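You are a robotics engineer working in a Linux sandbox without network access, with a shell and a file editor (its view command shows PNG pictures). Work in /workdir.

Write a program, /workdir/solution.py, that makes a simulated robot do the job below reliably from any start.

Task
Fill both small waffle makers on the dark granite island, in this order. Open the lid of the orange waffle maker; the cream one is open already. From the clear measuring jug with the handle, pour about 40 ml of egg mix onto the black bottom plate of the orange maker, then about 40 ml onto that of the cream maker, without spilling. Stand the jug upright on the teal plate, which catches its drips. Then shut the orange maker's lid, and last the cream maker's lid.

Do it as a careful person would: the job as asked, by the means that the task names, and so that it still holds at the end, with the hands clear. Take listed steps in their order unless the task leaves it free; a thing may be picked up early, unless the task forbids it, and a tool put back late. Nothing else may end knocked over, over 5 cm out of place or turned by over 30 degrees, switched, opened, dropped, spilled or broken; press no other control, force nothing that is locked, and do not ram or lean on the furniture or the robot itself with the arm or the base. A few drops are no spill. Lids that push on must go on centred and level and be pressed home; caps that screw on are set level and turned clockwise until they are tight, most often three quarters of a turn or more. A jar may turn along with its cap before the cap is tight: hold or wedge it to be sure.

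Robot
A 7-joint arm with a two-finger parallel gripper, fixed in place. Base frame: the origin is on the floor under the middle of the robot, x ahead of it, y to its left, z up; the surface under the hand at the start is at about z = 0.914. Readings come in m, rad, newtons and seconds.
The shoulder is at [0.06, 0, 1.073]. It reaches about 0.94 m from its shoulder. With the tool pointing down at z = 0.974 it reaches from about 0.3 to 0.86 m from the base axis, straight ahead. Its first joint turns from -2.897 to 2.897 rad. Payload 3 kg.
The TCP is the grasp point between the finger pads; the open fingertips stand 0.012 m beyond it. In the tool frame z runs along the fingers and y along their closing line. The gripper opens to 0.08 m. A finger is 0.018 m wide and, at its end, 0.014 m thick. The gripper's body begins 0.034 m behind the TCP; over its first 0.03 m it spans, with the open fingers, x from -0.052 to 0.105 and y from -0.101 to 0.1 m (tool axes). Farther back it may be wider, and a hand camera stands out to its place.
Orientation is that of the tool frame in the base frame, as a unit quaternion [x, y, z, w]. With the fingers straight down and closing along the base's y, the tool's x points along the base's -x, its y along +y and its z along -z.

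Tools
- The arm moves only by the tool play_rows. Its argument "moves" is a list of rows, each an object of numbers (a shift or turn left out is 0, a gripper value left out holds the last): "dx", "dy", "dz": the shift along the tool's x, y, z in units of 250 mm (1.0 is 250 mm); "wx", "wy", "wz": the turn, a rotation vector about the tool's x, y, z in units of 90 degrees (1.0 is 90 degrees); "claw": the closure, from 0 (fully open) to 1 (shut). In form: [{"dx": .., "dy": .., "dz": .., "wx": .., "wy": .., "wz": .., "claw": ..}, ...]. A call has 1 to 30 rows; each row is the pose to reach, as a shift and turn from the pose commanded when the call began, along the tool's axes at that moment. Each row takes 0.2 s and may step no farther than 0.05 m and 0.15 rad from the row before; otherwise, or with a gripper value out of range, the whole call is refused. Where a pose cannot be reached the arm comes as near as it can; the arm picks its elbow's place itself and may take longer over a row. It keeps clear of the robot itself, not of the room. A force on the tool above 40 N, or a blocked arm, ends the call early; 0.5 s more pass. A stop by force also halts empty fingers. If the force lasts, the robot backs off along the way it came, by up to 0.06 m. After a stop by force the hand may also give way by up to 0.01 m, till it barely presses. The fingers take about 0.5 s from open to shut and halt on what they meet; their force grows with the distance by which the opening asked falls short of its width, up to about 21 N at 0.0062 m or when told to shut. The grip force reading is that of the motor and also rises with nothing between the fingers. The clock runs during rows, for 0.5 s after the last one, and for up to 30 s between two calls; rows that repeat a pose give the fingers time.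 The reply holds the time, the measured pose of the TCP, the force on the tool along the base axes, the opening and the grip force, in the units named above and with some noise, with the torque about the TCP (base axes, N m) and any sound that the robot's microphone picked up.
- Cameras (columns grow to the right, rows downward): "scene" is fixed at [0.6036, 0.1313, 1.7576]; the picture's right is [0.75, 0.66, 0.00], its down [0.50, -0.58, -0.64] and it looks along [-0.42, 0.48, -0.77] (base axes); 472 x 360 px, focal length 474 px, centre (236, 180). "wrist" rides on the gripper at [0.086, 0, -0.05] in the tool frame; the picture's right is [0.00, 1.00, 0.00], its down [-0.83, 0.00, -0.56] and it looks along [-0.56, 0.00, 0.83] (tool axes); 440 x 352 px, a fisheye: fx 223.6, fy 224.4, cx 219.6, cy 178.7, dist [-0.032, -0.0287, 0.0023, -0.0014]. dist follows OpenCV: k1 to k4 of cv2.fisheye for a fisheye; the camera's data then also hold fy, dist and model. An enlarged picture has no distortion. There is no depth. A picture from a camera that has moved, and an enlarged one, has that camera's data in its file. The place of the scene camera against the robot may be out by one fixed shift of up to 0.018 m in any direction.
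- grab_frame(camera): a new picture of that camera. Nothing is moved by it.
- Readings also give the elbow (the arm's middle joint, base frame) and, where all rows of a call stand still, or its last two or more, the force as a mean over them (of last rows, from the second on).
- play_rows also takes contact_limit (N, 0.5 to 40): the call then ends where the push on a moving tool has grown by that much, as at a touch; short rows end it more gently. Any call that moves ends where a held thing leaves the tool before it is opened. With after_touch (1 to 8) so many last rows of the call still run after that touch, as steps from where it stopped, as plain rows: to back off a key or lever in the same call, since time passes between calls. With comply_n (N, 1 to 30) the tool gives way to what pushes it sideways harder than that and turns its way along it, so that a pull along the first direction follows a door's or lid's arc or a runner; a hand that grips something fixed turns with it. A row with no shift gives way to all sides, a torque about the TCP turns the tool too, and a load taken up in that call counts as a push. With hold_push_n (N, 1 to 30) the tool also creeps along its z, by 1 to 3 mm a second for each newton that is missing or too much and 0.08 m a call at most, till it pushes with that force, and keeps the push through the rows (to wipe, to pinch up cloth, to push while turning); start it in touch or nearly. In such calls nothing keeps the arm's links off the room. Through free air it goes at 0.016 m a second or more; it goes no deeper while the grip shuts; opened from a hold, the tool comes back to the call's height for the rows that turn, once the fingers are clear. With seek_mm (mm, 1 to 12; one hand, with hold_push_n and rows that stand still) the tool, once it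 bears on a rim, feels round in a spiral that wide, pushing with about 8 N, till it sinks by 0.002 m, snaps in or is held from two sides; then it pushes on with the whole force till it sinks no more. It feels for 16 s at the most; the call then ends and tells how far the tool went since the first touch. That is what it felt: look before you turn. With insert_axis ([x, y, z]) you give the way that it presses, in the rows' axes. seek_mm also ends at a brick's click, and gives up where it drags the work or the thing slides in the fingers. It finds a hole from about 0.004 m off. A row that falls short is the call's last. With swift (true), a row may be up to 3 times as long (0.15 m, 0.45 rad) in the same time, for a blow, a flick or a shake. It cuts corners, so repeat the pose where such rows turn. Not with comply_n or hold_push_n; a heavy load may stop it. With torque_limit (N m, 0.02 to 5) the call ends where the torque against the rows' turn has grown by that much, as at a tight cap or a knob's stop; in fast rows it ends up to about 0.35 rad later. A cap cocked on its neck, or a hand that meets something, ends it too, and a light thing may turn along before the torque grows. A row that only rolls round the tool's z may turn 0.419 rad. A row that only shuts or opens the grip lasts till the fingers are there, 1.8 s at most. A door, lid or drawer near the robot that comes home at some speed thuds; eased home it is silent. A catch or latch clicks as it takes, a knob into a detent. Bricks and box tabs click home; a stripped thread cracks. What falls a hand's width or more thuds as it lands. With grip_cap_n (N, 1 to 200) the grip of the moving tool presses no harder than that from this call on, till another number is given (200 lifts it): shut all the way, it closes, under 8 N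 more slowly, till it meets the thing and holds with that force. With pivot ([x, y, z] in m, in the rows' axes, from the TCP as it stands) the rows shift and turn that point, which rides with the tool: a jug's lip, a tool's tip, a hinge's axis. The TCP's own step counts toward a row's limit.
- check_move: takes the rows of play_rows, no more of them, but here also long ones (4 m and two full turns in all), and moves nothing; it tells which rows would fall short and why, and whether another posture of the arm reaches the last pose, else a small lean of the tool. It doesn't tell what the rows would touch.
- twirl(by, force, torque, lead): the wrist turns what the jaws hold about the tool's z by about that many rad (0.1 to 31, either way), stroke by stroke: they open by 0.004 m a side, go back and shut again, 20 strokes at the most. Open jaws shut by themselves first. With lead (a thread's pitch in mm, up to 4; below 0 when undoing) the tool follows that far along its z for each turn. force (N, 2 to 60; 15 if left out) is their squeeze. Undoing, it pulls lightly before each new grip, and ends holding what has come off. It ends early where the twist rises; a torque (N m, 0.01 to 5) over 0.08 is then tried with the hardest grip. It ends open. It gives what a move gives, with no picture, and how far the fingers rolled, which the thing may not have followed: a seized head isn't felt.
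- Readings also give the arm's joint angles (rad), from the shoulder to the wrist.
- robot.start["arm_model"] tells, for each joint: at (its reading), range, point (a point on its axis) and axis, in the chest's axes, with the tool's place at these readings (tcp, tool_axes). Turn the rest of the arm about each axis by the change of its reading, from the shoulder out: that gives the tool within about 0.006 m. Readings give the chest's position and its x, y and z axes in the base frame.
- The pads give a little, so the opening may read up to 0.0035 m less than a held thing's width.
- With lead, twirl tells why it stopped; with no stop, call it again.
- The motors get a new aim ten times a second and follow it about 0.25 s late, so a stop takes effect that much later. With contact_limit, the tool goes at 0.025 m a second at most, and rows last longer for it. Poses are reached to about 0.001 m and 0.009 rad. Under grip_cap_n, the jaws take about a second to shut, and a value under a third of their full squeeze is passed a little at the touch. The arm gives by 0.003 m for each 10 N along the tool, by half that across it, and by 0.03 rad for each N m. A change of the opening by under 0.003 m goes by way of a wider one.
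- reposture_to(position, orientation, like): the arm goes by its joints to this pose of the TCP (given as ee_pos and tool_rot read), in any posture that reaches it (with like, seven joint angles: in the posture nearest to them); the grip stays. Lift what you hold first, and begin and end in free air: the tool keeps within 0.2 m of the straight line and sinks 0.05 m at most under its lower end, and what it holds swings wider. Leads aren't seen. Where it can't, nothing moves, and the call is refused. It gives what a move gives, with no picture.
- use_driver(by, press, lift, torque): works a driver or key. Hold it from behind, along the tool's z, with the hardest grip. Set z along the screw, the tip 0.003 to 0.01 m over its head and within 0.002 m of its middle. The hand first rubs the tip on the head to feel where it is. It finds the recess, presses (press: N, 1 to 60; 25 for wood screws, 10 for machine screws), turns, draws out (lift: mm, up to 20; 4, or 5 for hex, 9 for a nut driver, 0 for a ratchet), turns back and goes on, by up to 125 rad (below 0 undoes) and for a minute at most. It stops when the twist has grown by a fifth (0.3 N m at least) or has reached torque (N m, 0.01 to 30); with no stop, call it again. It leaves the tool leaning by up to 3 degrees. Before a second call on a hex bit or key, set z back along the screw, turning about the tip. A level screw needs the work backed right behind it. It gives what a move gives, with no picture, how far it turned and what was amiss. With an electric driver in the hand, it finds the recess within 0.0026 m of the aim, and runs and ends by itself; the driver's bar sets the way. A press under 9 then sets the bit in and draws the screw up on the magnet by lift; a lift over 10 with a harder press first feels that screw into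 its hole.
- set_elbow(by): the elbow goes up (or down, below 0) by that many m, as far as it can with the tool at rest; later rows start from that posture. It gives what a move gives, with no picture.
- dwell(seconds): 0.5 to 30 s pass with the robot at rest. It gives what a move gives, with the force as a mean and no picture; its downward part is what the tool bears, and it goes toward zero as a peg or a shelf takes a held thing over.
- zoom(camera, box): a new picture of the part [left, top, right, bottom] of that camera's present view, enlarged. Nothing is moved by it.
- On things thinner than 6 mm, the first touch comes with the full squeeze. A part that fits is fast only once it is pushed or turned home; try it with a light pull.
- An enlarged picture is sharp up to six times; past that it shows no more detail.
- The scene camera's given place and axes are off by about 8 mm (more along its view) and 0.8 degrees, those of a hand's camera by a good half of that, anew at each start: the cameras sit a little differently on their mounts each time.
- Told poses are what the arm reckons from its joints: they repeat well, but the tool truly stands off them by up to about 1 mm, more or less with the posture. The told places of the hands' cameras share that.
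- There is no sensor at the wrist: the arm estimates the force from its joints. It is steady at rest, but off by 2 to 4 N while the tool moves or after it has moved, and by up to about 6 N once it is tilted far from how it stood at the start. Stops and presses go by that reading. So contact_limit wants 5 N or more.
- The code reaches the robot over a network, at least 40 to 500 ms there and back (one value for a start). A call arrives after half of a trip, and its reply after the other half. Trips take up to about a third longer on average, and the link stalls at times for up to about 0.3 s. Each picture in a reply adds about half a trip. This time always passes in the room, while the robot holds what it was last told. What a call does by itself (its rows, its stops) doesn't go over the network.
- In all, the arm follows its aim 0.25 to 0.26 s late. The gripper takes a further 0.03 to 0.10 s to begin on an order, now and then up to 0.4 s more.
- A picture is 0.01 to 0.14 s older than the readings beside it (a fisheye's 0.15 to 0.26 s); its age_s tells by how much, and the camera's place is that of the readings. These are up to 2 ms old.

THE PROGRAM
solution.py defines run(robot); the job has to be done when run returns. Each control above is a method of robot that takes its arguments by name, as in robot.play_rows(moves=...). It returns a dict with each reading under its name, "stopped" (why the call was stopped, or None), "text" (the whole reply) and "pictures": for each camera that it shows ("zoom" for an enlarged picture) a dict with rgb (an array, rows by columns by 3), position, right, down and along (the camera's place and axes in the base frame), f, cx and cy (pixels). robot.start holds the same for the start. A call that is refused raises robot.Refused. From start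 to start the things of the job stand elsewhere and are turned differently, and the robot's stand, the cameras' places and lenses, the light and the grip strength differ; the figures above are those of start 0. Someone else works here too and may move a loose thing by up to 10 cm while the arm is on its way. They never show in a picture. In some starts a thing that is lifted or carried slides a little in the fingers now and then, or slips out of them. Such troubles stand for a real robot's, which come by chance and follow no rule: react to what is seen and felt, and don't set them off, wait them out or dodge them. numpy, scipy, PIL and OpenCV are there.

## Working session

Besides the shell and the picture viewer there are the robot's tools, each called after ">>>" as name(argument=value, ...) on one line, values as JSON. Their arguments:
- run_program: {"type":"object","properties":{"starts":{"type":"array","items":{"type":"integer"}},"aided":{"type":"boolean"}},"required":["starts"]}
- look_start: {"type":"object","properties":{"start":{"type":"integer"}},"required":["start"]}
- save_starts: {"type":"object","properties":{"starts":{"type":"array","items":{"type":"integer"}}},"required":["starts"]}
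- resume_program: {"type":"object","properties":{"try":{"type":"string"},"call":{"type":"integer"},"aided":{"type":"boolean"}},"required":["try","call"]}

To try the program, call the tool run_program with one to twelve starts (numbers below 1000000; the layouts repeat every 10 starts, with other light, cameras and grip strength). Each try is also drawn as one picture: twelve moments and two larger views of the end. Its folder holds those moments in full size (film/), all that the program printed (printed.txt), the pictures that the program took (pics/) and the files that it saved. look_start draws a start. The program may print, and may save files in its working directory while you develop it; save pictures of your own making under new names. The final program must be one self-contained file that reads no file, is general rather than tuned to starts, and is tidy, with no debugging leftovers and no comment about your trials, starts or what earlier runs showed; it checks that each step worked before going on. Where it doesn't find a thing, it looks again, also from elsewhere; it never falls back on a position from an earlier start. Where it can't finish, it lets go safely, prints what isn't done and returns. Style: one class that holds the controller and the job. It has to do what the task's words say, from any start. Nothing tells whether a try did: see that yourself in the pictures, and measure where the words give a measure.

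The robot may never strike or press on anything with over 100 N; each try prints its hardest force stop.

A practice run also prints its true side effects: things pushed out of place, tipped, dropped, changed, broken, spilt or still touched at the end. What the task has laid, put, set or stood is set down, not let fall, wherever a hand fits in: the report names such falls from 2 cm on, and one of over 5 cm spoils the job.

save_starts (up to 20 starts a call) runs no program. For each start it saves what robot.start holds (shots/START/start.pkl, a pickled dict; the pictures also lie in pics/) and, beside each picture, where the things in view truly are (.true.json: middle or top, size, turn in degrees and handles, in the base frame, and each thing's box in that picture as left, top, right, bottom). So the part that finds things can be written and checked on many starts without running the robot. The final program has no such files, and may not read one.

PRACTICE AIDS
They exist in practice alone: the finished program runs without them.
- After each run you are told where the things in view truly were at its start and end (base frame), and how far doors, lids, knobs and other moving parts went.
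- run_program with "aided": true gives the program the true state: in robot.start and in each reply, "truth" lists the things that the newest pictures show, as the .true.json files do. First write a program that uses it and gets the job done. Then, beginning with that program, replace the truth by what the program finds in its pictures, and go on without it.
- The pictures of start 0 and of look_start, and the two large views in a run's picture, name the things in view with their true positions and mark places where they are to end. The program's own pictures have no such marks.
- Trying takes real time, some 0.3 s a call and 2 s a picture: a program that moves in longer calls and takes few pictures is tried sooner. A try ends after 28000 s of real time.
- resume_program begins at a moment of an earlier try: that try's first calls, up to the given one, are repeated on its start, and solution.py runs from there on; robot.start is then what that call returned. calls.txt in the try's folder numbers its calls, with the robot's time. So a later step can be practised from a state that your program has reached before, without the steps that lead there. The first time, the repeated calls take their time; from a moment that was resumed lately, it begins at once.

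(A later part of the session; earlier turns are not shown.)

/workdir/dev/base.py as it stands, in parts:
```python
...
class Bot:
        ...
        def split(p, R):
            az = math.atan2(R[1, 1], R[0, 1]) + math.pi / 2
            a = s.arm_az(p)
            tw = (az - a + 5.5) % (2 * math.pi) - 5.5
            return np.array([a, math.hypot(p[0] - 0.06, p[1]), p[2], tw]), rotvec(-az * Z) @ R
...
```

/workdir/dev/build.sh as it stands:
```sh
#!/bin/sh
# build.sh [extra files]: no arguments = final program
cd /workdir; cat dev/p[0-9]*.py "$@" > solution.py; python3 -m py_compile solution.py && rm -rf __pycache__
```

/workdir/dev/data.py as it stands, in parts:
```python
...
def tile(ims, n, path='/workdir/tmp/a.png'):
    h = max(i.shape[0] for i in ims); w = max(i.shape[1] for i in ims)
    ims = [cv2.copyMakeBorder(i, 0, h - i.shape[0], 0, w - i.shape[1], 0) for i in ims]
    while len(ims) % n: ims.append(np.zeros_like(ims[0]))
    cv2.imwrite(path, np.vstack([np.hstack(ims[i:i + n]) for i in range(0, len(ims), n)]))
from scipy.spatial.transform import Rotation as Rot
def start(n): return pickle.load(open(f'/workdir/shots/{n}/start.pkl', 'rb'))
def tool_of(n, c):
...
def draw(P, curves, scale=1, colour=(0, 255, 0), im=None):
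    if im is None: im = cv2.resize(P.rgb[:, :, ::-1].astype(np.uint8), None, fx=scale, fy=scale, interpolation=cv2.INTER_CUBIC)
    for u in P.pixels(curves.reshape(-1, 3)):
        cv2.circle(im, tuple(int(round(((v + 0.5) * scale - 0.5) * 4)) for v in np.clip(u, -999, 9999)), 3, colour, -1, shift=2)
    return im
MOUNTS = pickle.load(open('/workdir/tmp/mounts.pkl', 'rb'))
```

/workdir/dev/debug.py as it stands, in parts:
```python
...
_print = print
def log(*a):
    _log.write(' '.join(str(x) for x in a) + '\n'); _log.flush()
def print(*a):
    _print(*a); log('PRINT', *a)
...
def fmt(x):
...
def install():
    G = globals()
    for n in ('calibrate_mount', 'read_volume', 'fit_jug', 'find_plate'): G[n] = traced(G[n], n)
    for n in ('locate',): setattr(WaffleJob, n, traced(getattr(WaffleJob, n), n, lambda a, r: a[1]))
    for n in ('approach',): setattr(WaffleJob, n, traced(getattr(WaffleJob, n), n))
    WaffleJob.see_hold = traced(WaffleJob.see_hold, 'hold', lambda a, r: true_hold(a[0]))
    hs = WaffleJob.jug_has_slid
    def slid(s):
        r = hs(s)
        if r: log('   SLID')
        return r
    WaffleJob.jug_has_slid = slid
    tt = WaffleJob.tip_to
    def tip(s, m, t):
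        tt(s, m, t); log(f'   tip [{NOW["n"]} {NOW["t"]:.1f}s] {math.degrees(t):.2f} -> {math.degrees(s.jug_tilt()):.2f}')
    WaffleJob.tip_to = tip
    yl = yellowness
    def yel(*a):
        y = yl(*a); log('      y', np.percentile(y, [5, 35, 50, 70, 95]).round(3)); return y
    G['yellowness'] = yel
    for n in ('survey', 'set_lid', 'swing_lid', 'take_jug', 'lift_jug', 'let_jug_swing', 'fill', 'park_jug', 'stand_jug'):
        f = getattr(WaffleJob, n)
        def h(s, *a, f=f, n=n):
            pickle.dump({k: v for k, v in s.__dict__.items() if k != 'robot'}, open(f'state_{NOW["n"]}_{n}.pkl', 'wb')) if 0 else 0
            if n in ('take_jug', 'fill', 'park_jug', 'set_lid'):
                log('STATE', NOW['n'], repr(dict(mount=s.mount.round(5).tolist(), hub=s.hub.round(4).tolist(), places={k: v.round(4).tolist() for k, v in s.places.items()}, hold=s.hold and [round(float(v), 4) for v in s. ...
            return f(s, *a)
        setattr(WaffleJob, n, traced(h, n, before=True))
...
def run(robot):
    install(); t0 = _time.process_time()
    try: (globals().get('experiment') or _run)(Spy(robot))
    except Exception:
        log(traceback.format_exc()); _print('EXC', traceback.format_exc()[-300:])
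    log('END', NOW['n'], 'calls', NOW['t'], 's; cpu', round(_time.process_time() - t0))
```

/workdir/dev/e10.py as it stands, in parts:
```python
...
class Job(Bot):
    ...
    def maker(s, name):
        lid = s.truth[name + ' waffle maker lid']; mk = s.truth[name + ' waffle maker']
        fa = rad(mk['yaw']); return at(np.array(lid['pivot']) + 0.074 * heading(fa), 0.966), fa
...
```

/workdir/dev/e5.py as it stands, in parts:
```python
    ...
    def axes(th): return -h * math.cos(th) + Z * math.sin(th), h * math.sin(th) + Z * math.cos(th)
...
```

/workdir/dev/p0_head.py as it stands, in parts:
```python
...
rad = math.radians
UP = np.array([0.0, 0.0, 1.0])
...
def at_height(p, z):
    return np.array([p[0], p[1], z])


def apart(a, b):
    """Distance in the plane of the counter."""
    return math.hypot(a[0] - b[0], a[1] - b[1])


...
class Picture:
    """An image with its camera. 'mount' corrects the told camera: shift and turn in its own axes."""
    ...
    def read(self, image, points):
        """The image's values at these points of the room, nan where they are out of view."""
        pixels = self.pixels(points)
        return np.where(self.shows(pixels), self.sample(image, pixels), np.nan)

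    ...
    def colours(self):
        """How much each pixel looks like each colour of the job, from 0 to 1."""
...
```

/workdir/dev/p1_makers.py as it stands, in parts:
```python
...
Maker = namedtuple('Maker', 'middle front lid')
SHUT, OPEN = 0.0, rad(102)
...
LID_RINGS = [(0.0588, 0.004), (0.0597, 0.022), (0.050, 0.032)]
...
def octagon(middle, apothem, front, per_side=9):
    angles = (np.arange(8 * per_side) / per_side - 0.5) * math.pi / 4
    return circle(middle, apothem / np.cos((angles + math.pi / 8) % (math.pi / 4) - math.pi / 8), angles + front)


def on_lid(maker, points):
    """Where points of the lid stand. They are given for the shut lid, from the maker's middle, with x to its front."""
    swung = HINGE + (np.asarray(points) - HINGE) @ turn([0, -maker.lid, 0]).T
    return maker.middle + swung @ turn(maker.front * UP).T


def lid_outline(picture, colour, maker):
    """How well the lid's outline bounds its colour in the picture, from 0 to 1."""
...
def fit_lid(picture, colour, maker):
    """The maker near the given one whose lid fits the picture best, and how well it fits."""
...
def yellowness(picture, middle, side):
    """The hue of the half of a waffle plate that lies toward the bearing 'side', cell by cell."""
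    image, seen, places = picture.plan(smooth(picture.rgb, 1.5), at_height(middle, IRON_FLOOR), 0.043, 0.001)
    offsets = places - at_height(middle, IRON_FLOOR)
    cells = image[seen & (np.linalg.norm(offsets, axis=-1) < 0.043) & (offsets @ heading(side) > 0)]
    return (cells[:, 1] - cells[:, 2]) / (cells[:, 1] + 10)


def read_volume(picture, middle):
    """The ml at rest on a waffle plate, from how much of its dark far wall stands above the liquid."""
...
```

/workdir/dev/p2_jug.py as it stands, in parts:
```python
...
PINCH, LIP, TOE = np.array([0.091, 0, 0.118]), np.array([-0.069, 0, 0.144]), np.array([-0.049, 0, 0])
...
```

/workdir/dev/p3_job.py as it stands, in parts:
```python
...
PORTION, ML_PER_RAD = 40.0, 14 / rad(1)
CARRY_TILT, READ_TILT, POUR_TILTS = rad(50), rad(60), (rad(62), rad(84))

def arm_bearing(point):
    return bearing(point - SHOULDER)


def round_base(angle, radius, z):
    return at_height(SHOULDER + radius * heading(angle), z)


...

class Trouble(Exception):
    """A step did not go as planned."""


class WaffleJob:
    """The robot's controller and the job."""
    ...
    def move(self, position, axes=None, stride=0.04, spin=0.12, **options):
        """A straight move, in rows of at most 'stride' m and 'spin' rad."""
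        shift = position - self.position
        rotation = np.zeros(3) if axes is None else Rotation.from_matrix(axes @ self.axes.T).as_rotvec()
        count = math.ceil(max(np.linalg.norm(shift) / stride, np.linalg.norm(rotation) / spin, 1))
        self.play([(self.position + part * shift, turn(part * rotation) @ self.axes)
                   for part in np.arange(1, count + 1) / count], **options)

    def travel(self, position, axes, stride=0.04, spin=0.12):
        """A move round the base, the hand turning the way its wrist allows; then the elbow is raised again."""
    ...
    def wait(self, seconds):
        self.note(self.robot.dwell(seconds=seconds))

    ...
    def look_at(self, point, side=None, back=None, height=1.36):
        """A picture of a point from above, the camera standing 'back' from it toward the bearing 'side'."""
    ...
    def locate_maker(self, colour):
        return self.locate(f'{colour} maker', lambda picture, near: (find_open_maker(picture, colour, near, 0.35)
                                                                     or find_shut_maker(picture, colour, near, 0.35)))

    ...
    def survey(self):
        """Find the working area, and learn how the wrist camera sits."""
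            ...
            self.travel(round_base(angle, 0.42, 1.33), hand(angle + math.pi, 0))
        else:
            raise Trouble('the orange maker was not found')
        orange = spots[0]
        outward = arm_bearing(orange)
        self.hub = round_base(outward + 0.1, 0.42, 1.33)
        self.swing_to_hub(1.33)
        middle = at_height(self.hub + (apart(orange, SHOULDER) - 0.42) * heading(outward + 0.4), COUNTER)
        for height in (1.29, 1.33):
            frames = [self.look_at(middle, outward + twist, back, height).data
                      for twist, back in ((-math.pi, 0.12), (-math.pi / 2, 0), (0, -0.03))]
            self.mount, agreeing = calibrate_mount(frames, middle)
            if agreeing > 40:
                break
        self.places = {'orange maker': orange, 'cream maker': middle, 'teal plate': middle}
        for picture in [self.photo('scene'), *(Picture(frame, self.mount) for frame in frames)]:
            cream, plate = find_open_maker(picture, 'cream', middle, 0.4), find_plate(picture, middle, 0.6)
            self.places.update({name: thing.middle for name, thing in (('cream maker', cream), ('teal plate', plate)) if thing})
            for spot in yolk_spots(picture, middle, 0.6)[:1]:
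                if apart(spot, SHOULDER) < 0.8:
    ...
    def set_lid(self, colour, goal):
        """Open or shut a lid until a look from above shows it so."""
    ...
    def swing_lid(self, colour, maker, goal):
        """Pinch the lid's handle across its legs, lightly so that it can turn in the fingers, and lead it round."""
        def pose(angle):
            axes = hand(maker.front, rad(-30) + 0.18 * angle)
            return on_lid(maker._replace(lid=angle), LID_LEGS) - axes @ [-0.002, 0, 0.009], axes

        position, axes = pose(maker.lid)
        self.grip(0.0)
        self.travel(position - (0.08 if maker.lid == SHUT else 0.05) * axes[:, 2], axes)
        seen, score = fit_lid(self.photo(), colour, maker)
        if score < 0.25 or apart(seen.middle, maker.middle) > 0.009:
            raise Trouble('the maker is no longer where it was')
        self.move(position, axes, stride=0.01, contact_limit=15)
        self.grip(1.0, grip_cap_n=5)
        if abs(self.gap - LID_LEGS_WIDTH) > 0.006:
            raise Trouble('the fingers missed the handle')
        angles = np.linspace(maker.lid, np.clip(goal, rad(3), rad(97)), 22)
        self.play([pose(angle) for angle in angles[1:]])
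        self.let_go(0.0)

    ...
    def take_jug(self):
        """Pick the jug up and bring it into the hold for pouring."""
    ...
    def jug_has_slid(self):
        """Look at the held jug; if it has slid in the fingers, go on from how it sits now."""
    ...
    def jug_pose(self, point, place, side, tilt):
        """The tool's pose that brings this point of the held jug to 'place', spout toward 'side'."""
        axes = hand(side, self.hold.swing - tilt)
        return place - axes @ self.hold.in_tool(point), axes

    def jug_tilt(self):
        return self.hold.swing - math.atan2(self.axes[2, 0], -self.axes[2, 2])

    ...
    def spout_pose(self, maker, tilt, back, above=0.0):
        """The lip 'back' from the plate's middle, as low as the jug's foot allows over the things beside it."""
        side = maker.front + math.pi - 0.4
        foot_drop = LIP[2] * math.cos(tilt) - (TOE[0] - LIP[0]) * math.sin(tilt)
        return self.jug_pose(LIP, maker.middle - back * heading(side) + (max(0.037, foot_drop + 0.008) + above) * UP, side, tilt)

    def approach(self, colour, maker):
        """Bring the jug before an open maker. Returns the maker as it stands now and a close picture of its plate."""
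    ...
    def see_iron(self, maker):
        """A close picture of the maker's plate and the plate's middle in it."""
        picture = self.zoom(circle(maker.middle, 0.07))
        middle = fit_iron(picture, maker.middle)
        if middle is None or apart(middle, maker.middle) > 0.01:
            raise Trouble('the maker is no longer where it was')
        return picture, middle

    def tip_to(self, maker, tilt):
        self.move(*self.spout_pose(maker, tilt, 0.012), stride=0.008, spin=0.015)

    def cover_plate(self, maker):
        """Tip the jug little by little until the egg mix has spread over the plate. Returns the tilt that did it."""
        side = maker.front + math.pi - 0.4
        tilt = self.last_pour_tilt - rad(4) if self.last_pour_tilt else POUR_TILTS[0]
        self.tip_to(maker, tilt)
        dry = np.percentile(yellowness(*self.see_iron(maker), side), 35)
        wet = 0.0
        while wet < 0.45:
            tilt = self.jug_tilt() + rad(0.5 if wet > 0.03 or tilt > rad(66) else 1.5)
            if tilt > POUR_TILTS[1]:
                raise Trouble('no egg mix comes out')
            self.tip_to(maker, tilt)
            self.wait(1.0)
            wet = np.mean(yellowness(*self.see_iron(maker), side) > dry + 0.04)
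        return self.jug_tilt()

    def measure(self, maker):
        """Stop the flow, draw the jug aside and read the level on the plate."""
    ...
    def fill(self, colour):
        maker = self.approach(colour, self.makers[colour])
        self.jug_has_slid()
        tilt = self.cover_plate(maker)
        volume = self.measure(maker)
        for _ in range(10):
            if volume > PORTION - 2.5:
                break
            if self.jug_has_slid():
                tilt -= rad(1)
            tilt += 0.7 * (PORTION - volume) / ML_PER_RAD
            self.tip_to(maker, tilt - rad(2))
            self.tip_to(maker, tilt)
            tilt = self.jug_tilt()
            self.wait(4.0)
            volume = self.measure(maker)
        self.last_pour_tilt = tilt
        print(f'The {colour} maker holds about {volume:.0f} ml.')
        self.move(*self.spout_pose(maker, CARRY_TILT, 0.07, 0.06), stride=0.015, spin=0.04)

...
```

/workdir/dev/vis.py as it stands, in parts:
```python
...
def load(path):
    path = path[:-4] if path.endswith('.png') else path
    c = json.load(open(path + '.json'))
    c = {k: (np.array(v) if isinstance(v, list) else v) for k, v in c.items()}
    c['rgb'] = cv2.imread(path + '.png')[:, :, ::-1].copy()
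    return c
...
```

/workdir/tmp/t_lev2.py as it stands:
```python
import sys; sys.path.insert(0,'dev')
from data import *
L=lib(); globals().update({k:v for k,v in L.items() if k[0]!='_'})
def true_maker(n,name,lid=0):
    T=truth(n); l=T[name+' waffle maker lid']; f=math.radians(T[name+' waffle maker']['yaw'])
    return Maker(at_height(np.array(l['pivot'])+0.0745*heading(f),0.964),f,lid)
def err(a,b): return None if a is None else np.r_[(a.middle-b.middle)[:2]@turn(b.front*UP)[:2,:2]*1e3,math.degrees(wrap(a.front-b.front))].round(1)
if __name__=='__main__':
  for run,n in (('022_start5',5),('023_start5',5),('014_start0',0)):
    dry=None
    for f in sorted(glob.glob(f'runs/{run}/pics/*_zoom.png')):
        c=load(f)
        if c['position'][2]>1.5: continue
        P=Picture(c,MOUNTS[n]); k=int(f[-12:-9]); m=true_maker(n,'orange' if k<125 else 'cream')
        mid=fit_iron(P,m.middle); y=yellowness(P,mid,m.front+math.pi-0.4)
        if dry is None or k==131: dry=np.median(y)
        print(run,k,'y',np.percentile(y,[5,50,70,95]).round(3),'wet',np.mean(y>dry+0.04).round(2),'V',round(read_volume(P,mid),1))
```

>>> run_program(starts=[5], aided=true)

```text
start 5: the program ran to its end; ended at 107 s after 81 calls; force stops 0; side effects: none; picture: runs/024_start5/film.png
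truly, at the start (base frame, m): orange waffle maker lid middle [0.474, 0.413, 0.981], turned to -0.0 degrees (shut 0.0, open 102.0); measuring jug middle [0.09, 0.327, 0.986], turned 165.0 degrees; orange waffle maker middle [0.481, 0.422, 0.942], turned -126.0 degrees; cream waffle maker middle [0.37, 0.495, 0.943], turned -120.0 degrees; side plate middle [0.22, 0.695, 0.924], turned -180.0 degrees; cream waffle maker lid middle [0.417, 0.576, 1.035], turned to 102.0 degrees (shut 0.0, open 102.0)
truly, at the end (base frame, m): orange waffle maker lid middle [0.474, 0.413, 0.981], turned to -0.0 degrees (shut 0.0, open 102.0); measuring jug middle [0.09, 0.327, 0.986], turned 165.0 degrees; orange waffle maker middle [0.481, 0.422, 0.942], turned -126.0 degrees; cream waffle maker middle [0.37, 0.495, 0.943], turned -120.0 degrees; side plate middle [0.22, 0.695, 0.924], turned -180.0 degrees; cream waffle maker lid middle [0.417, 0.576, 1.035], turned to 102.0 degrees (shut 0.0, open 102.0); green pinch bowl middle [0.25, 0.425, 0.935], turned -180.0 degrees; white pinch bowl middle [0.247, 0.528, 0.935], turned 180.0 degrees
truly, parts that move: orange waffle maker lid turns from 0 (shut) to 102 (open) degrees: -0 at the start, -0 to -0 on the way, -0 at the end; cream waffle maker lid turns from 0 (shut) to 102 (open) degrees: 102 at the start, 102 to 102 on the way, 102 at the end; pulse key slides from 0 (shut) to 2 (open) mm: -0 at the start, -0 to -0 on the way, -0 at the end
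Trying the orange lid again: the maker is no longer where it was
Trying the orange lid again: the maker is no longer where it was
Trying the orange lid again: the maker is no longer where it was
Trying the orange lid again: the maker is no longer where it was
EXC ^^^^^^^^
  File "solution.py", line 941, in g
    try: r = f(*a, **k)
             ~^^^^^^^^^
  File "solution.py", line 980, in h
    return f(s, *a)
  File "solution.py", line 666, in set_lid
    raise Trouble(f'the {colour} lid does not follow')
<run_path>.Trouble: the orange lid does not follow
```

```bash
cd /workdir; cat runs/024_start5/log.txt | head -40; ls runs/024_start5/pics | grep png | tr '\n' ' '; wc -l solution.py
```

```text
[0 0s] > survey (.)
[18 23s] calibrate_mount ([ 0.0031  0.0008  0.0103  0.0077  0.0013 -0.0047] 730) 
[20 26s] find_plate Plate(0.2183,0.7112) 
[20 26s] find_plate Plate(0.2237,0.6853) 
[20 26s] find_plate Plate(0.2241,0.6857) 
[20 26s] find_plate Plate(0.2232,0.6849) 
[20 26s] > set_lid (. orange 1.780)
STATE 20 {'mount': [0.00312, 0.00078, 0.01031, 0.00773, 0.0013, -0.00468], 'hub': [0.3106, 0.3371, 1.33], 'places': {'orange maker': [0.4475, 0.425, 0.99], 'cream maker': [0.3567, 0.4962, 0.964], 'teal plate': [0.2232, 0.6849, 0.92], 'jug': [0.1172, 0.3334, 0.914]}, 'hold': None}
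[25 38s] locate Maker(0.4741,0.4126,-125.3,lid 0) orange maker
[25 38s] > swing_lid (. orange Maker(0.4741,0.4126,-125.3,lid 0) 1.780)
[31] swing_lid TROUBLE the maker is no longer where it was
PRINT Trying the orange lid again: the maker is no longer where it was
[39 55s] locate Maker(0.4745,0.4121,-125.7,lid 0) orange maker
[39 55s] > swing_lid (. orange Maker(0.4745,0.4121,-125.7,lid 0) 1.780)
[45] swing_lid TROUBLE the maker is no longer where it was
PRINT Trying the orange lid again: the maker is no longer where it was
[53 72s] locate Maker(0.4743,0.4121,-126.4,lid 0) orange maker
[53 72s] > swing_lid (. orange Maker(0.4743,0.4121,-126.4,lid 0) 1.780)
[59] swing_lid TROUBLE the maker is no longer where it was
PRINT Trying the orange lid again: the maker is no longer where it was
[67 90s] locate Maker(0.4745,0.4121,-126.4,lid 0) orange maker
[67 90s] > swing_lid (. orange Maker(0.4745,0.4121,-126.4,lid 0) 1.780)
[73] swing_lid TROUBLE the maker is no longer where it was
PRINT Trying the orange lid again: the maker is no longer where it was
[81 107s] locate Maker(0.4742,0.4118,-127.0,lid 0) orange maker
[81] set_lid TROUBLE the orange lid does not follow
Traceback (most recent call last):
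  File "solution.py", line 985, in run
    try: (globals().get('experiment') or _run)(Spy(robot))
         ~~~~~~~~~~~~~~~~~~~~~~~~~~~~~~~~~~~~~^^^^^^^^^^^^
  File "solution.py", line 903, in run
    WaffleJob(robot).run()
    ~~~~~~~~~~~~~~~~~~~~^^
  File "solution.py", line 892, in run
    self.set_lid('orange', OPEN)
    ~~~~~~~~~~~~^^^^^^^^^^^^^^^^
  File "solution.py", line 941, in g
    try: r = f(*a, **k)
             ~^^^^^^^^^
  File "solution.py", line 980, in h
000_scene.png 000_wrist.png 002_scene.png 004_wrist.png 011_wrist.png 016_wrist.png 021_wrist.png 024_scene.png 030_wrist.png 038_wrist.png 047_wrist.png 055_wrist.png 064_wrist.png 072_wrist.png 081_wrist.png 089_wrist.png 098_wrist.png 988 solution.py
```

```bash
cd /workdir; cat > tmp/t1.py <<'E'
import sys; sys.path.insert(0,'tmp')
from t_lev2 import *
mount=np.array([0.00312, 0.00078, 0.01031, 0.00773, 0.0013, -0.00468]); print(MOUNTS[5])
P=Picture(load('runs/024_start5/pics/038_wrist'),mount); m=Maker(np.array([0.4741,0.4126,0.964]),rad(-125.3),0)
print(lid_outline(P,'orange',m),fit_lid(P,'orange',m))
pts=on_lid(m,np.concatenate([octagon(z*UP,a,0,4) for a,z in LID_RINGS]))
tile([draw(P,pts,2),cv2.resize(cv2.cvtColor((P.colours['orange']*255).astype(np.uint8),8),None,fx=2,fy=2)],2)
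E
python3 tmp/t1.py
```

```text
[ 0.0034 -0.0006 -0.0014  0.0048  0.0012  0.0015]
0.15445482119471343 (Maker(middle=array([0.4739, 0.4161, 0.964 ]), front=np.float64(-2.2055131201519904), lid=0), np.float64(0.20292186867107226))
```

View /workdir/tmp/a.png

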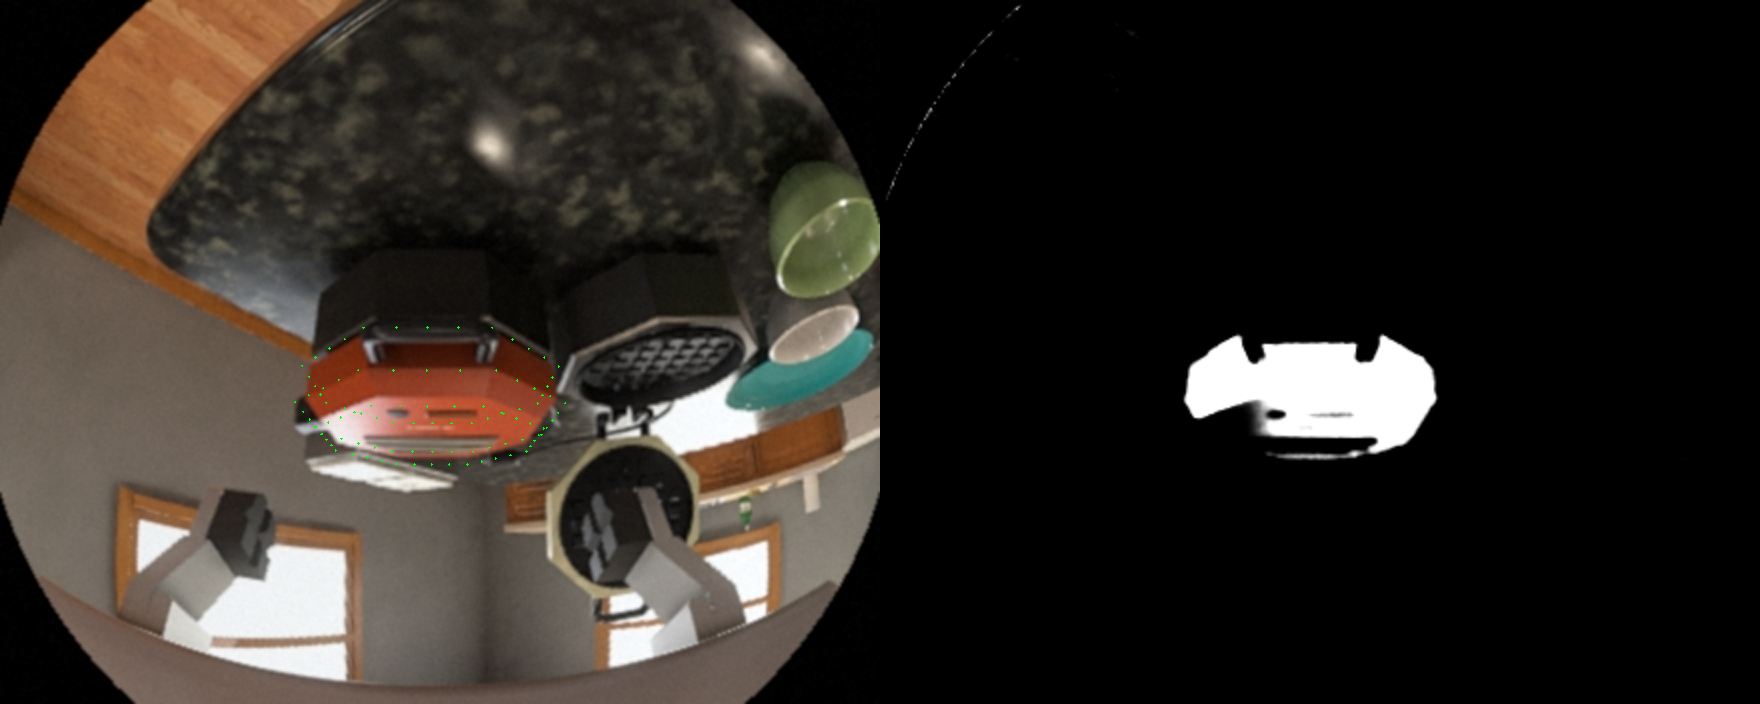

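```bash
cd /workdir; python3 - <<'E'
s=open('dev/p3_job.py').read()
s=s.replace('''        for height in (1.29, 1.33):
            frames = [self.look_at(middle, outward + twist, back, height).data
                      for twist, back in ((-math.pi, 0.12), (-math.pi / 2, 0), (0, -0.03))]
''','''        for lift in (0, 0.03):
            frames = [self.look_at(middle, outward + twist, back, height + lift).data
                      for twist, back, height in ((-math.pi, 0.16, 1.31), (-math.pi / 2, 0.12, 1.27), (0, 0.03, 1.29))]
''')
s=s.replace('''        self.travel(position - (0.08 if maker.lid == SHUT else 0.05) * axes[:, 2], axes)
''','''        self.travel(position - 0.05 * axes[:, 2] + (0.08 if maker.lid == SHUT else 0) * UP, axes)
''')
s=s.replace('''        self.move(position, axes, stride=0.01, contact_limit=15)
''','''        self.move(position - 0.03 * axes[:, 2], axes)
        self.move(position, axes, stride=0.01, contact_limit=15)
''')
open('dev/p3_job.py','w').write(s)
s=open('dev/debug.py').read()
s=s.replace("    for n in ('locate',):","""    fl = fit_lid
    def fl2(p, c, m):
        r = fl(p, c, m)
        if p.eye[2] < 1.27: log('   fit_lid', c, fmt(r), 'shift', fmt(1e3 * apart(r[0].middle, m.middle)))
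        return r
    G['fit_lid'] = fl2
    for n in ('locate',):""")
s=s.replace("_print('EXC', traceback.format_exc()[-300:])","_print('EXC', traceback.format_exc().split('\\n')[-2])").replace("log(traceback.format_exc())","log(traceback.format_exc(limit=-3))")
open('dev/debug.py','w').write(s)
E
dev/build.sh dev/debug.py
```

```text
(no output)
```

>>> run_program(starts=[5], aided=true)

```text
start 5: the program ran to its end; ended at 424 s after 287 calls; force stops 0; side effects: none; picture: runs/025_start5/film.png
truly, at the start (base frame, m): orange waffle maker lid middle [0.474, 0.413, 0.981], turned to -0.0 degrees (shut 0.0, open 102.0); measuring jug middle [0.09, 0.327, 0.986], turned 165.0 degrees; orange waffle maker middle [0.481, 0.422, 0.942], turned -126.0 degrees; cream waffle maker middle [0.37, 0.495, 0.943], turned -120.0 degrees; side plate middle [0.22, 0.695, 0.924], turned -180.0 degrees; cream waffle maker lid middle [0.417, 0.576, 1.035], turned to 102.0 degrees (shut 0.0, open 102.0)
truly, at the end (base frame, m): orange waffle maker lid middle [0.474, 0.412, 0.981], turned to -0.0 degrees (shut 0.0, open 102.0); measuring jug middle [0.216, 0.677, 0.993], turned -103.0 degrees; orange waffle maker middle [0.481, 0.422, 0.942], turned -125.0 degrees; cream waffle maker middle [0.37, 0.495, 0.942], turned -120.0 degrees; side plate middle [0.22, 0.695, 0.924], turned -180.0 degrees; cream waffle maker lid middle [0.364, 0.485, 0.981], turned to -0.0 degrees (shut 0.0, open 102.0); green pinch bowl middle [0.25, 0.425, 0.935], turned -180.0 degrees; white pinch bowl middle [0.247, 0.528, 0.935], turned 180.0 degrees
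truly, parts that move: orange waffle maker lid turns from 0 (shut) to 102 (open) degrees: -0 at the start, -0 to 102 on the way, -0 at the end; cream waffle maker lid turns from 0 (shut) to 102 (open) degrees: 102 at the start, -0 to 102 on the way, -0 at the end; pulse key slides from 0 (shut) to 2 (open) mm: -0 at the start, -0 to -0 on the way, -0 at the end; blend key slides from 0 (shut) to 2 (open) mm: -0 at the start, -0 to -0 on the way, -0 at the end; power key slides from 0 (shut) to 2 (open) mm: -0 at the start, -0 to -0 on the way, -0 at the end
The orange maker holds about 42 ml.
The cream maker holds about 40 ml.
```

```bash
cd /workdir; grep -v '^      y' runs/025_start5/log.txt | cut -c1-230
```

```text
[0 0s] > survey (.)
[18 23s] calibrate_mount ([0.0033 0.0003 0.0006 0.0067 0.0013 0.0024] 629) 
[20 26s] find_plate Plate(0.2183,0.7112) 
[20 26s] find_plate Plate(0.2215,0.6899) 
   fit_lid cream (Maker(0.3656,0.4803,-119.1,lid 102) 0.535) shift 3.518
[20 26s] find_plate Plate(0.2207,0.6900) 
[20 26s] find_plate Plate(0.2225,0.6909) 
[20 26s] > set_lid (. orange 1.780)
STATE 20 {'mount': [0.00329, 0.00028, 0.00055, 0.00669, 0.00135, 0.00237], 'hub': [0.3106, 0.3371, 1.33], 'places': {'orange maker': [0.4475, 0.425, 0.99], 'cream maker': [0.3642, 0.4838, 0.964], 'teal plate': [0.2225, 0.6909, 0.9
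[25 37s] locate Maker(0.4741,0.4117,-125.2,lid 0) orange maker
[25 37s] > swing_lid (. orange Maker(0.4741,0.4117,-125.2,lid 0) 1.780)
   fit_lid orange (Maker(0.4738,0.4123,-124.8,lid 0) 0.689) shift 0.660
[44 67s] locate Maker(0.4741,0.4117,-125.2,lid 102) orange maker
[48 71s] locate Maker(0.4742,0.4117,-125.2,lid 102) orange maker
[52 76s] locate Maker(0.3639,0.4835,-119.7,lid 102) cream maker
[52 76s] > take_jug (.)
STATE 52 {'mount': [0.00329, 0.00028, 0.00055, 0.00669, 0.00135, 0.00237], 'hub': [0.3106, 0.3371, 1.33], 'places': {'orange maker': [0.4742, 0.4117, 0.964], 'cream maker': [0.3639, 0.4835, 0.964], 'teal plate': [0.2225, 0.6909, 0
[57 82s] fit_jug Jug(0.1040,0.3232,166.0) 
[57 82s] locate Jug(0.1040,0.3232,166.0) jug
[57 82s] > lift_jug (. Jug(0.1040,0.3232,166.0))
[63 92s] fit_jug Jug(0.1023,0.3221,166.0) 
[69 105s] > let_jug_swing (.)
[78 122s] hold Hold(71.7,0.0927,0.1246) true Hold(73.1,0.0931,0.1213)
[81 124s] hold Hold(78.0,0.0931,0.1232) true Hold(79.0,0.0926,0.1206)
[84 130s] > fill (. orange)
STATE 84 {'mount': [0.00329, 0.00028, 0.00055, 0.00669, 0.00135, 0.00237], 'hub': [0.3106, 0.3371, 1.33], 'places': {'orange maker': [0.4742, 0.4117, 0.964], 'cream maker': [0.3639, 0.4835, 0.964], 'teal plate': [0.2225, 0.6909, 0
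[91 139s] hold Hold(77.8,0.0932,0.1241) true Hold(78.2,0.0917,0.1222)
[92 141s] approach Maker(0.4731,0.4108,-125.2,lid 102) 
[94 142s] hold Hold(77.7,0.0934,0.1241) true Hold(78.1,0.0924,0.1217)
   tip [95 145.2s] 62.00 -> 62.08
   tip [97 146.7s] 63.58 -> 63.90
   tip [100 149.9s] 65.29 -> 65.06
   tip [103 153.3s] 66.56 -> 66.67
   tip [106 156.3s] 67.17 -> 66.97
   tip [109 159.3s] 67.45 -> 67.60
   tip [112 162.3s] 68.07 -> 67.96
   tip [115 165.4s] 68.45 -> 68.38
   tip [118 168.4s] 68.88 -> 69.03
   tip [121 171.5s] 69.53 -> 69.46
   tip [124 174.5s] 69.96 -> 69.96
[131 184s] read_volume 20.564 
[133 186s] hold Hold(77.7,0.0932,0.1246) true Hold(78.1,0.0924,0.1223)
   tip [134 189.0s] 69.04 -> 68.83
   tip [135 190.4s] 71.04 -> 71.00
[141 203s] read_volume 32.980 
[143 204s] hold Hold(77.8,0.0933,0.1240) true Hold(79.1,0.0927,0.1207)
   tip [144 207.9s] 69.35 -> 69.16
   tip [145 209.2s] 71.35 -> 71.54
[151 221s] read_volume 41.904 
PRINT The orange maker holds about 42 ml.
[152 224s] > fill (. cream)
STATE 152 {'mount': [0.00329, 0.00028, 0.00055, 0.00669, 0.00135, 0.00237], 'hub': [0.3106, 0.3371, 1.33], 'places': {'orange maker': [0.4742, 0.4117, 0.964], 'cream maker': [0.3639, 0.4835, 0.964], 'teal plate': [0.2225, 0.6909, 
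[158 229s] hold Hold(77.4,0.0936,0.1251) true Hold(79.1,0.0932,0.1210)
[159 232s] approach Maker(0.3629,0.4829,-119.5,lid 102) 
[161 233s] hold Hold(77.9,0.0923,0.1238) true Hold(78.8,0.0922,0.1213)
   tip [162 236.0s] 67.54 -> 67.23
   tip [164 237.3s] 67.73 -> 68.11
   tip [167 240.3s] 68.61 -> 68.36
   tip [170 243.4s] 68.86 -> 68.97
   tip [173 246.5s] 69.47 -> 69.56
   tip [176 249.6s] 69.84 -> 69.92
   tip [179 252.6s] 70.42 -> 70.18
   tip [182 255.7s] 70.57 -> 70.72
   tip [185 258.7s] 71.22 -> 71.37
   tip [188 261.8s] 71.87 -> 71.99
   tip [191 264.8s] 72.53 -> 72.35
   tip [194 267.8s] 72.74 -> 72.90
   tip [197 270.9s] 73.40 -> 73.37
[204 280s] read_volume 16.296 
[206 282s] hold Hold(78.0,0.0920,0.1231) true Hold(78.9,0.0928,0.1208)
   tip [207 286.2s] 72.55 -> 72.46
   tip [208 287.5s] 74.55 -> 74.57
[214 300s] read_volume 30.264 
[216 302s] hold Hold(77.9,0.0925,0.1238) true Hold(78.3,0.0923,0.1227)
   tip [217 306.0s] 73.05 -> 72.97
   tip [218 307.3s] 75.05 -> 75.14
[224 320s] read_volume 39.576 
PRINT The cream maker holds about 40 ml.
[225 322s] > park_jug (.)
STATE 225 {'mount': [0.00329, 0.00028, 0.00055, 0.00669, 0.00135, 0.00237], 'hub': [0.3106, 0.3371, 1.33], 'places': {'orange maker': [0.4742, 0.4117, 0.964], 'cream maker': [0.3639, 0.4835, 0.964], 'teal plate': [0.2225, 0.6909, 
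[229 327s] find_plate Plate(0.2194,0.6938) 
[229 327s] > stand_jug (. [0.2194 0.6938 0.92  ] 1.340)
[233 334s] hold Hold(77.6,0.0933,0.1244) true Hold(78.1,0.0926,0.1216)
[239 347s] > set_lid (. orange 0.000)
STATE 239 {'mount': [0.00329, 0.00028, 0.00055, 0.00669, 0.00135, 0.00237], 'hub': [0.3106, 0.3371, 1.33], 'places': {'orange maker': [0.4742, 0.4117, 0.964], 'cream maker': [0.3639, 0.4835, 0.964], 'teal plate': [0.2194, 0.6938, 
[245 359s] locate Maker(0.4742,0.4116,-125.2,lid 102) orange maker
[245 359s] > swing_lid (. orange Maker(0.4742,0.4116,-125.2,lid 102) 0.000)
   fit_lid orange (Maker(0.4758,0.4105,-124.2,lid 102) 0.701) shift 1.942
[264 389s] locate Maker(0.4740,0.4113,-126.5,lid 0) orange maker
[264 389s] > set_lid (. cream 0.000)
STATE 264 {'mount': [0.00329, 0.00028, 0.00055, 0.00669, 0.00135, 0.00237], 'hub': [0.3106, 0.3371, 1.33], 'places': {'orange maker': [0.474, 0.4113, 0.964], 'cream maker': [0.3639, 0.4835, 0.964], 'teal plate': [0.2194, 0.6938, 0
[268 394s] locate Maker(0.3647,0.4837,-119.3,lid 102) cream maker
[268 394s] > swing_lid (. cream Maker(0.3647,0.4837,-119.3,lid 102) 0.000)
   fit_lid cream (Maker(0.3638,0.4841,-120.0,lid 102) 0.709) shift 1.033
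[287 423s] locate Maker(0.3650,0.4847,59.1,lid 0) cream maker
END 287 calls 423.4 s; cpu 8
```

View /workdir/runs/025_start5/film.png

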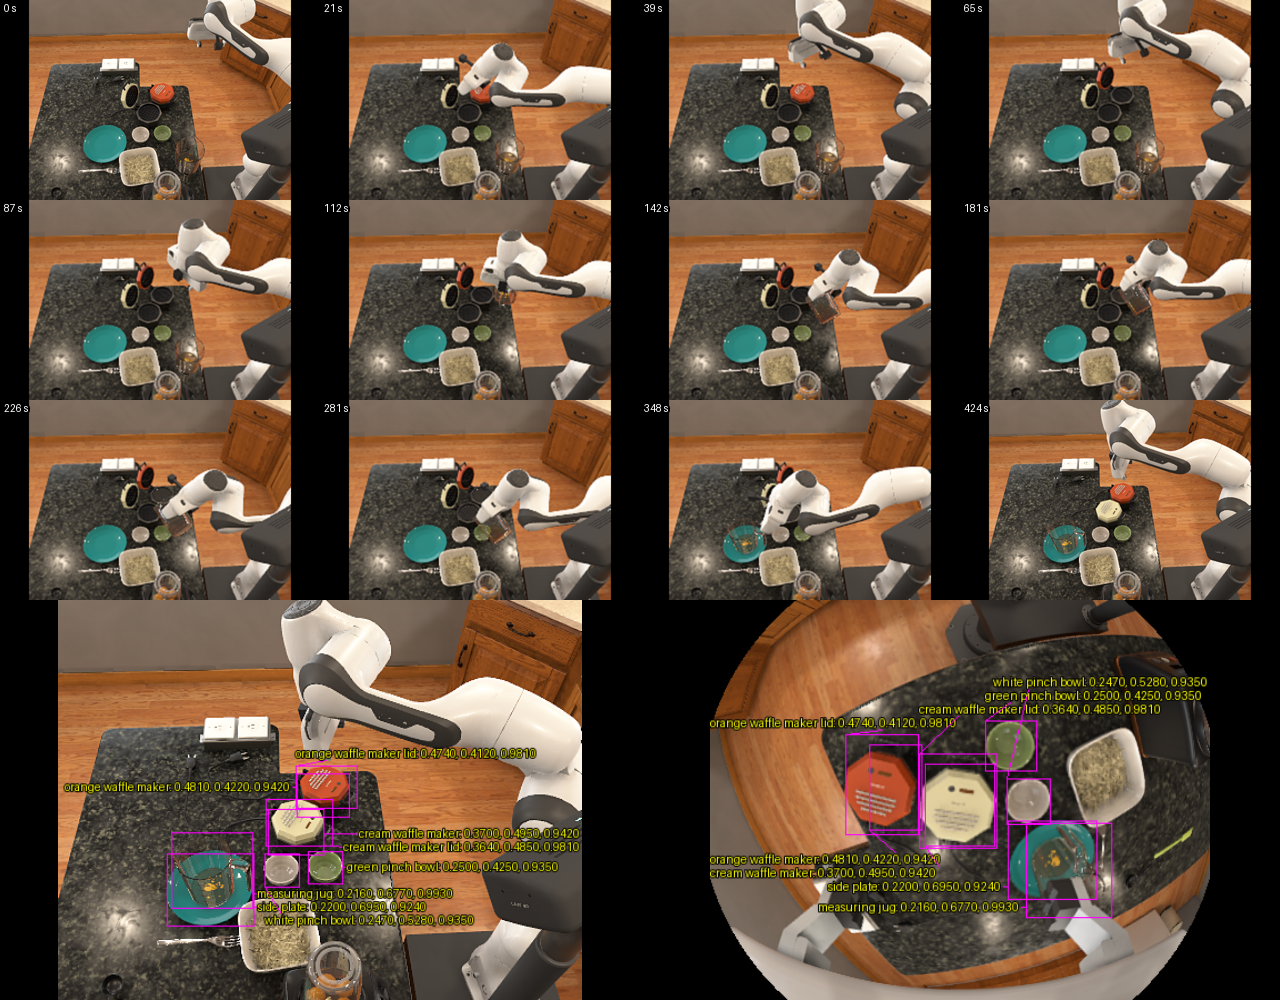

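```bash
cd /workdir; ls -la --time-style=full-iso solution.py runs/025_start5 runs/024_start5 | cut -c24-120 | head -24; ls -la --time-style=full-iso runs/025_start5/pics | sed -n '4p;$p'; cp solution.py tmp/sol_025.py; grep -n zoom runs/025_start5/calls.txt | tr '\n' ';' | cut -c1-1500; head -3 runs/025_start5/calls.txt
```

```text
t 47268 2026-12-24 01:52:59.258454252 +0000 solution.py



nt    4096 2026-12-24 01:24:56.447164824 +0000 .
nt    4096 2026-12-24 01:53:52.835228288 +0000 ..
nt    1532 1970-01-01 00:00:00.000000000 +0000 calls.txt
nt    4096 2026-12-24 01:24:56.435164824 +0000 film
nt 1532187 1970-01-01 00:00:00.000000000 +0000 film.png
nt    2473 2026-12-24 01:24:43.991164369 +0000 log.txt
nt    4096 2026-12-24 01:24:43.653555018 +0000 pics
nt     565 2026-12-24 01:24:43.991164369 +0000 printed.txt
nt   46948 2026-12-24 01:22:20.156235261 +0000 solution.py



nt    4096 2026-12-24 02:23:13.263292630 +0000 .
nt    4096 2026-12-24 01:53:52.835228288 +0000 ..
nt    5601 1970-01-01 00:00:00.000000000 +0000 calls.txt
nt    4096 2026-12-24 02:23:13.235292629 +0000 film
nt 1589672 1970-01-01 00:00:00.000000000 +0000 film.png
nt    7126 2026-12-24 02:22:16.619290560 +0000 log.txt
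nt    4096 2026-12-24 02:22:16.390230978 +0000 pics
nt      71 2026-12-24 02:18:04.859281358 +0000 printed.txt
-rw-r--r-- 1 agent agent    200 1970-01-01 00:00:00.000000000 +0000 000_scene.json
-rw-r--r-- 1 agent agent 232869 1970-01-01 00:00:00.000000000 +0000 328_wrist.png
57:57 82.9 s zoom;63:63 91.9 s zoom;78:78 121.7 s zoom;81:81 124.7 s zoom;91:91 139.3 s zoom;94:94 142.7 s zoom;96:96 145.5 s zoom;99:99 148.7 s zoom;102:102 151.9 s zoom;105:105 155.3 s zoom;108:108 158.3 s zoom;111:111 161.3 s zoom;114:114 164.3 s zoom;117:117 167.3 s zoom;120:120 170.4 s zoom;123:123 173.5 s zoom;126:126 176.5 s zoom;131:131 184.2 s zoom;133:133 185.9 s zoom;141:141 202.9 s zoom;143:143 204.6 s zoom;151:151 221.7 s zoom;158:158 229.7 s zoom;161:161 233.0 s zoom;163:163 236.2 s zoom;166:166 239.2 s zoom;169:169 242.3 s zoom;172:172 245.4 s zoom;175:175 248.5 s zoom;178:178 251.5 s zoom;181:181 254.6 s zoom;184:184 257.6 s zoom;187:187 260.7 s zoom;190:190 263.7 s zoom;193:193 266.8 s zoom;196:196 269.8 s zoom;199:199 272.9 s zoom;204:204 280.7 s zoom;206:206 282.3 s zoom;214:214 300.3 s zoom;216:216 301.9 s zoom;224:224 319.9 s zoom;233:233 333.9 s zoom;
1 1.1 s dwell
2 1.4 s grab_frame
3 2.7 s dwell
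```

```bash
cd /workdir; for d in runs/020_start* runs/022_start5 runs/023_start5 runs/009_start{0,1,8,9}; do echo $d $(date -r $d/solution.py +%T) $(date -r $d/pics +%T) $(date -r $d/film +%T) $(tail -1 $d/calls.txt) $(ls $d/pics/*.png | wc -l); done; nproc
```

```text
runs/020_start1 22:10:09 22:24:31 22:25:01 133 187.4 s play_rows 37
runs/020_start2 22:11:00 22:25:44 22:26:15 132 206.4 s play_rows 37
runs/020_start3 22:11:01 22:26:18 22:26:41 133 210.3 s play_rows 37
runs/020_start4 22:11:04 22:26:10 22:26:36 133 238.3 s play_rows 37
runs/020_start5 22:10:14 22:25:27 22:25:57 133 207.3 s play_rows 37
runs/020_start7 22:10:14 22:26:09 22:26:35 133 215.9 s play_rows 37
runs/020_start8 22:11:05 22:12:59 22:13:25 58 78.5 s play_rows 18
runs/020_start9 22:10:14 22:25:57 22:26:26 134 203.9 s play_rows 37
runs/022_start5 23:54:15 00:20:52 00:21:44 103 181.7 s grab_frame 20
runs/023_start5 00:27:54 00:55:50 00:56:53 93 158.9 s grab_frame 16
runs/009_start0 20:43:40 20:44:31 20:44:40 25 25.2 s zoom 15
runs/009_start1 20:43:34 20:44:21 20:44:31 25 21.1 s zoom 15
runs/009_start8 20:43:41 20:44:31 20:44:40 25 22.7 s zoom 15
runs/009_start9 20:42:54 20:43:49 20:44:01 25 26.7 s zoom 15
2
```

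```bash
cd /workdir; python3 - <<'E'
s=open('dev/p3_job.py').read()
a=s.index("        side = maker.front + math.pi - 0.4\n        tilt = self.last_pour_tilt")
b=s.index("        return self.jug_tilt()\n\n    def measure")
s=s[:a]+'''        side = pour_side(maker)
        dry = np.percentile(yellowness(*self.see_iron(maker), side), 35)
        tilt = self.last_pour_tilt - rad(1) if self.last_pour_tilt else POUR_TILTS[0]
        self.tip_to(maker, tilt - rad(2))
        while True:
            self.tip_to(maker, tilt)
            self.wait(1.0)
            wet = np.mean(yellowness(*self.see_iron(maker), side) > dry + 0.04)
            if wet > 0.45:
                return self.jug_tilt()
            tilt = self.jug_tilt() + rad(0.5 if wet > 0.03 else 1.2)
            if tilt > POUR_TILTS[1]:
                raise Trouble('no egg mix comes out')
'''+s[b+len("        return self.jug_tilt()\n"):]
s=s.replace("        side = maker.front + math.pi - 0.4\n","        side = pour_side(maker)\n")
s=s.replace('''class Trouble(''','''def pour_side(maker):
    """The bearing of the spout in pouring: toward the hinge, a little askew to pass the maker's neighbours."""
    return maker.front + math.pi - 0.4


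class Trouble(''')
s=s.replace("(rad(62), rad(84))","(rad(63), rad(84))")
s=s.replace('''        maker = self.approach(colour, self.makers[colour])
        self.jug_has_slid()
''','''        maker = self.approach(colour, self.makers[colour])
        self.jug_has_slid()
''')
open('dev/p3_job.py','w').write(s)
import pickle
T=dict(zip(range(10,20),(40,24,34,46,40,30,38,52,42,36)))
tab=[(list(pickle.load(open(f'shots/{n}/start.pkl','rb'))['ee_pos']),T[n]) for n in T]
open('dev/x_cal.py','w').write(f'''
TAB = {tab}
def experiment(robot):
    global PORTION
    PORTION = min(TAB, key=lambda t: np.linalg.norm(np.array(t[0]) - robot.start['ee_pos']))[1]
    j = WaffleJob(robot); j.survey(); j.set_lid('orange', OPEN)
    j.makers = {{'orange': j.locate_maker('orange')}}
    j.take_jug(); j.fill('orange'); m = j.makers['orange']
    for back in (0.09, 0.06, 0.03):
        j.move(*j.spout_pose(m, READ_TILT, back), stride=0.02, spin=0.05); j.wait(0.5); read_volume(*j.see_iron(m))
    j.move(*j.spout_pose(m, CARRY_TILT, 0.07, 0.06), stride=0.02, spin=0.05)
    az = arm_bearing(j.position) - 0.6; P = round_base(arm_bearing(j.position) - 0.45, 0.5, 1.1)
    j.move(*j.jug_pose(LIP, at_height(P, 1.15), az, rad(50)), stride=0.02, spin=0.05)
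    j.move(*j.jug_pose(LIP, P, az, rad(110)), stride=0.02, spin=0.05); j.wait(10)
''')
E
dev/build.sh dev/debug.py dev/x_cal.py
```

```text
(no output)
```

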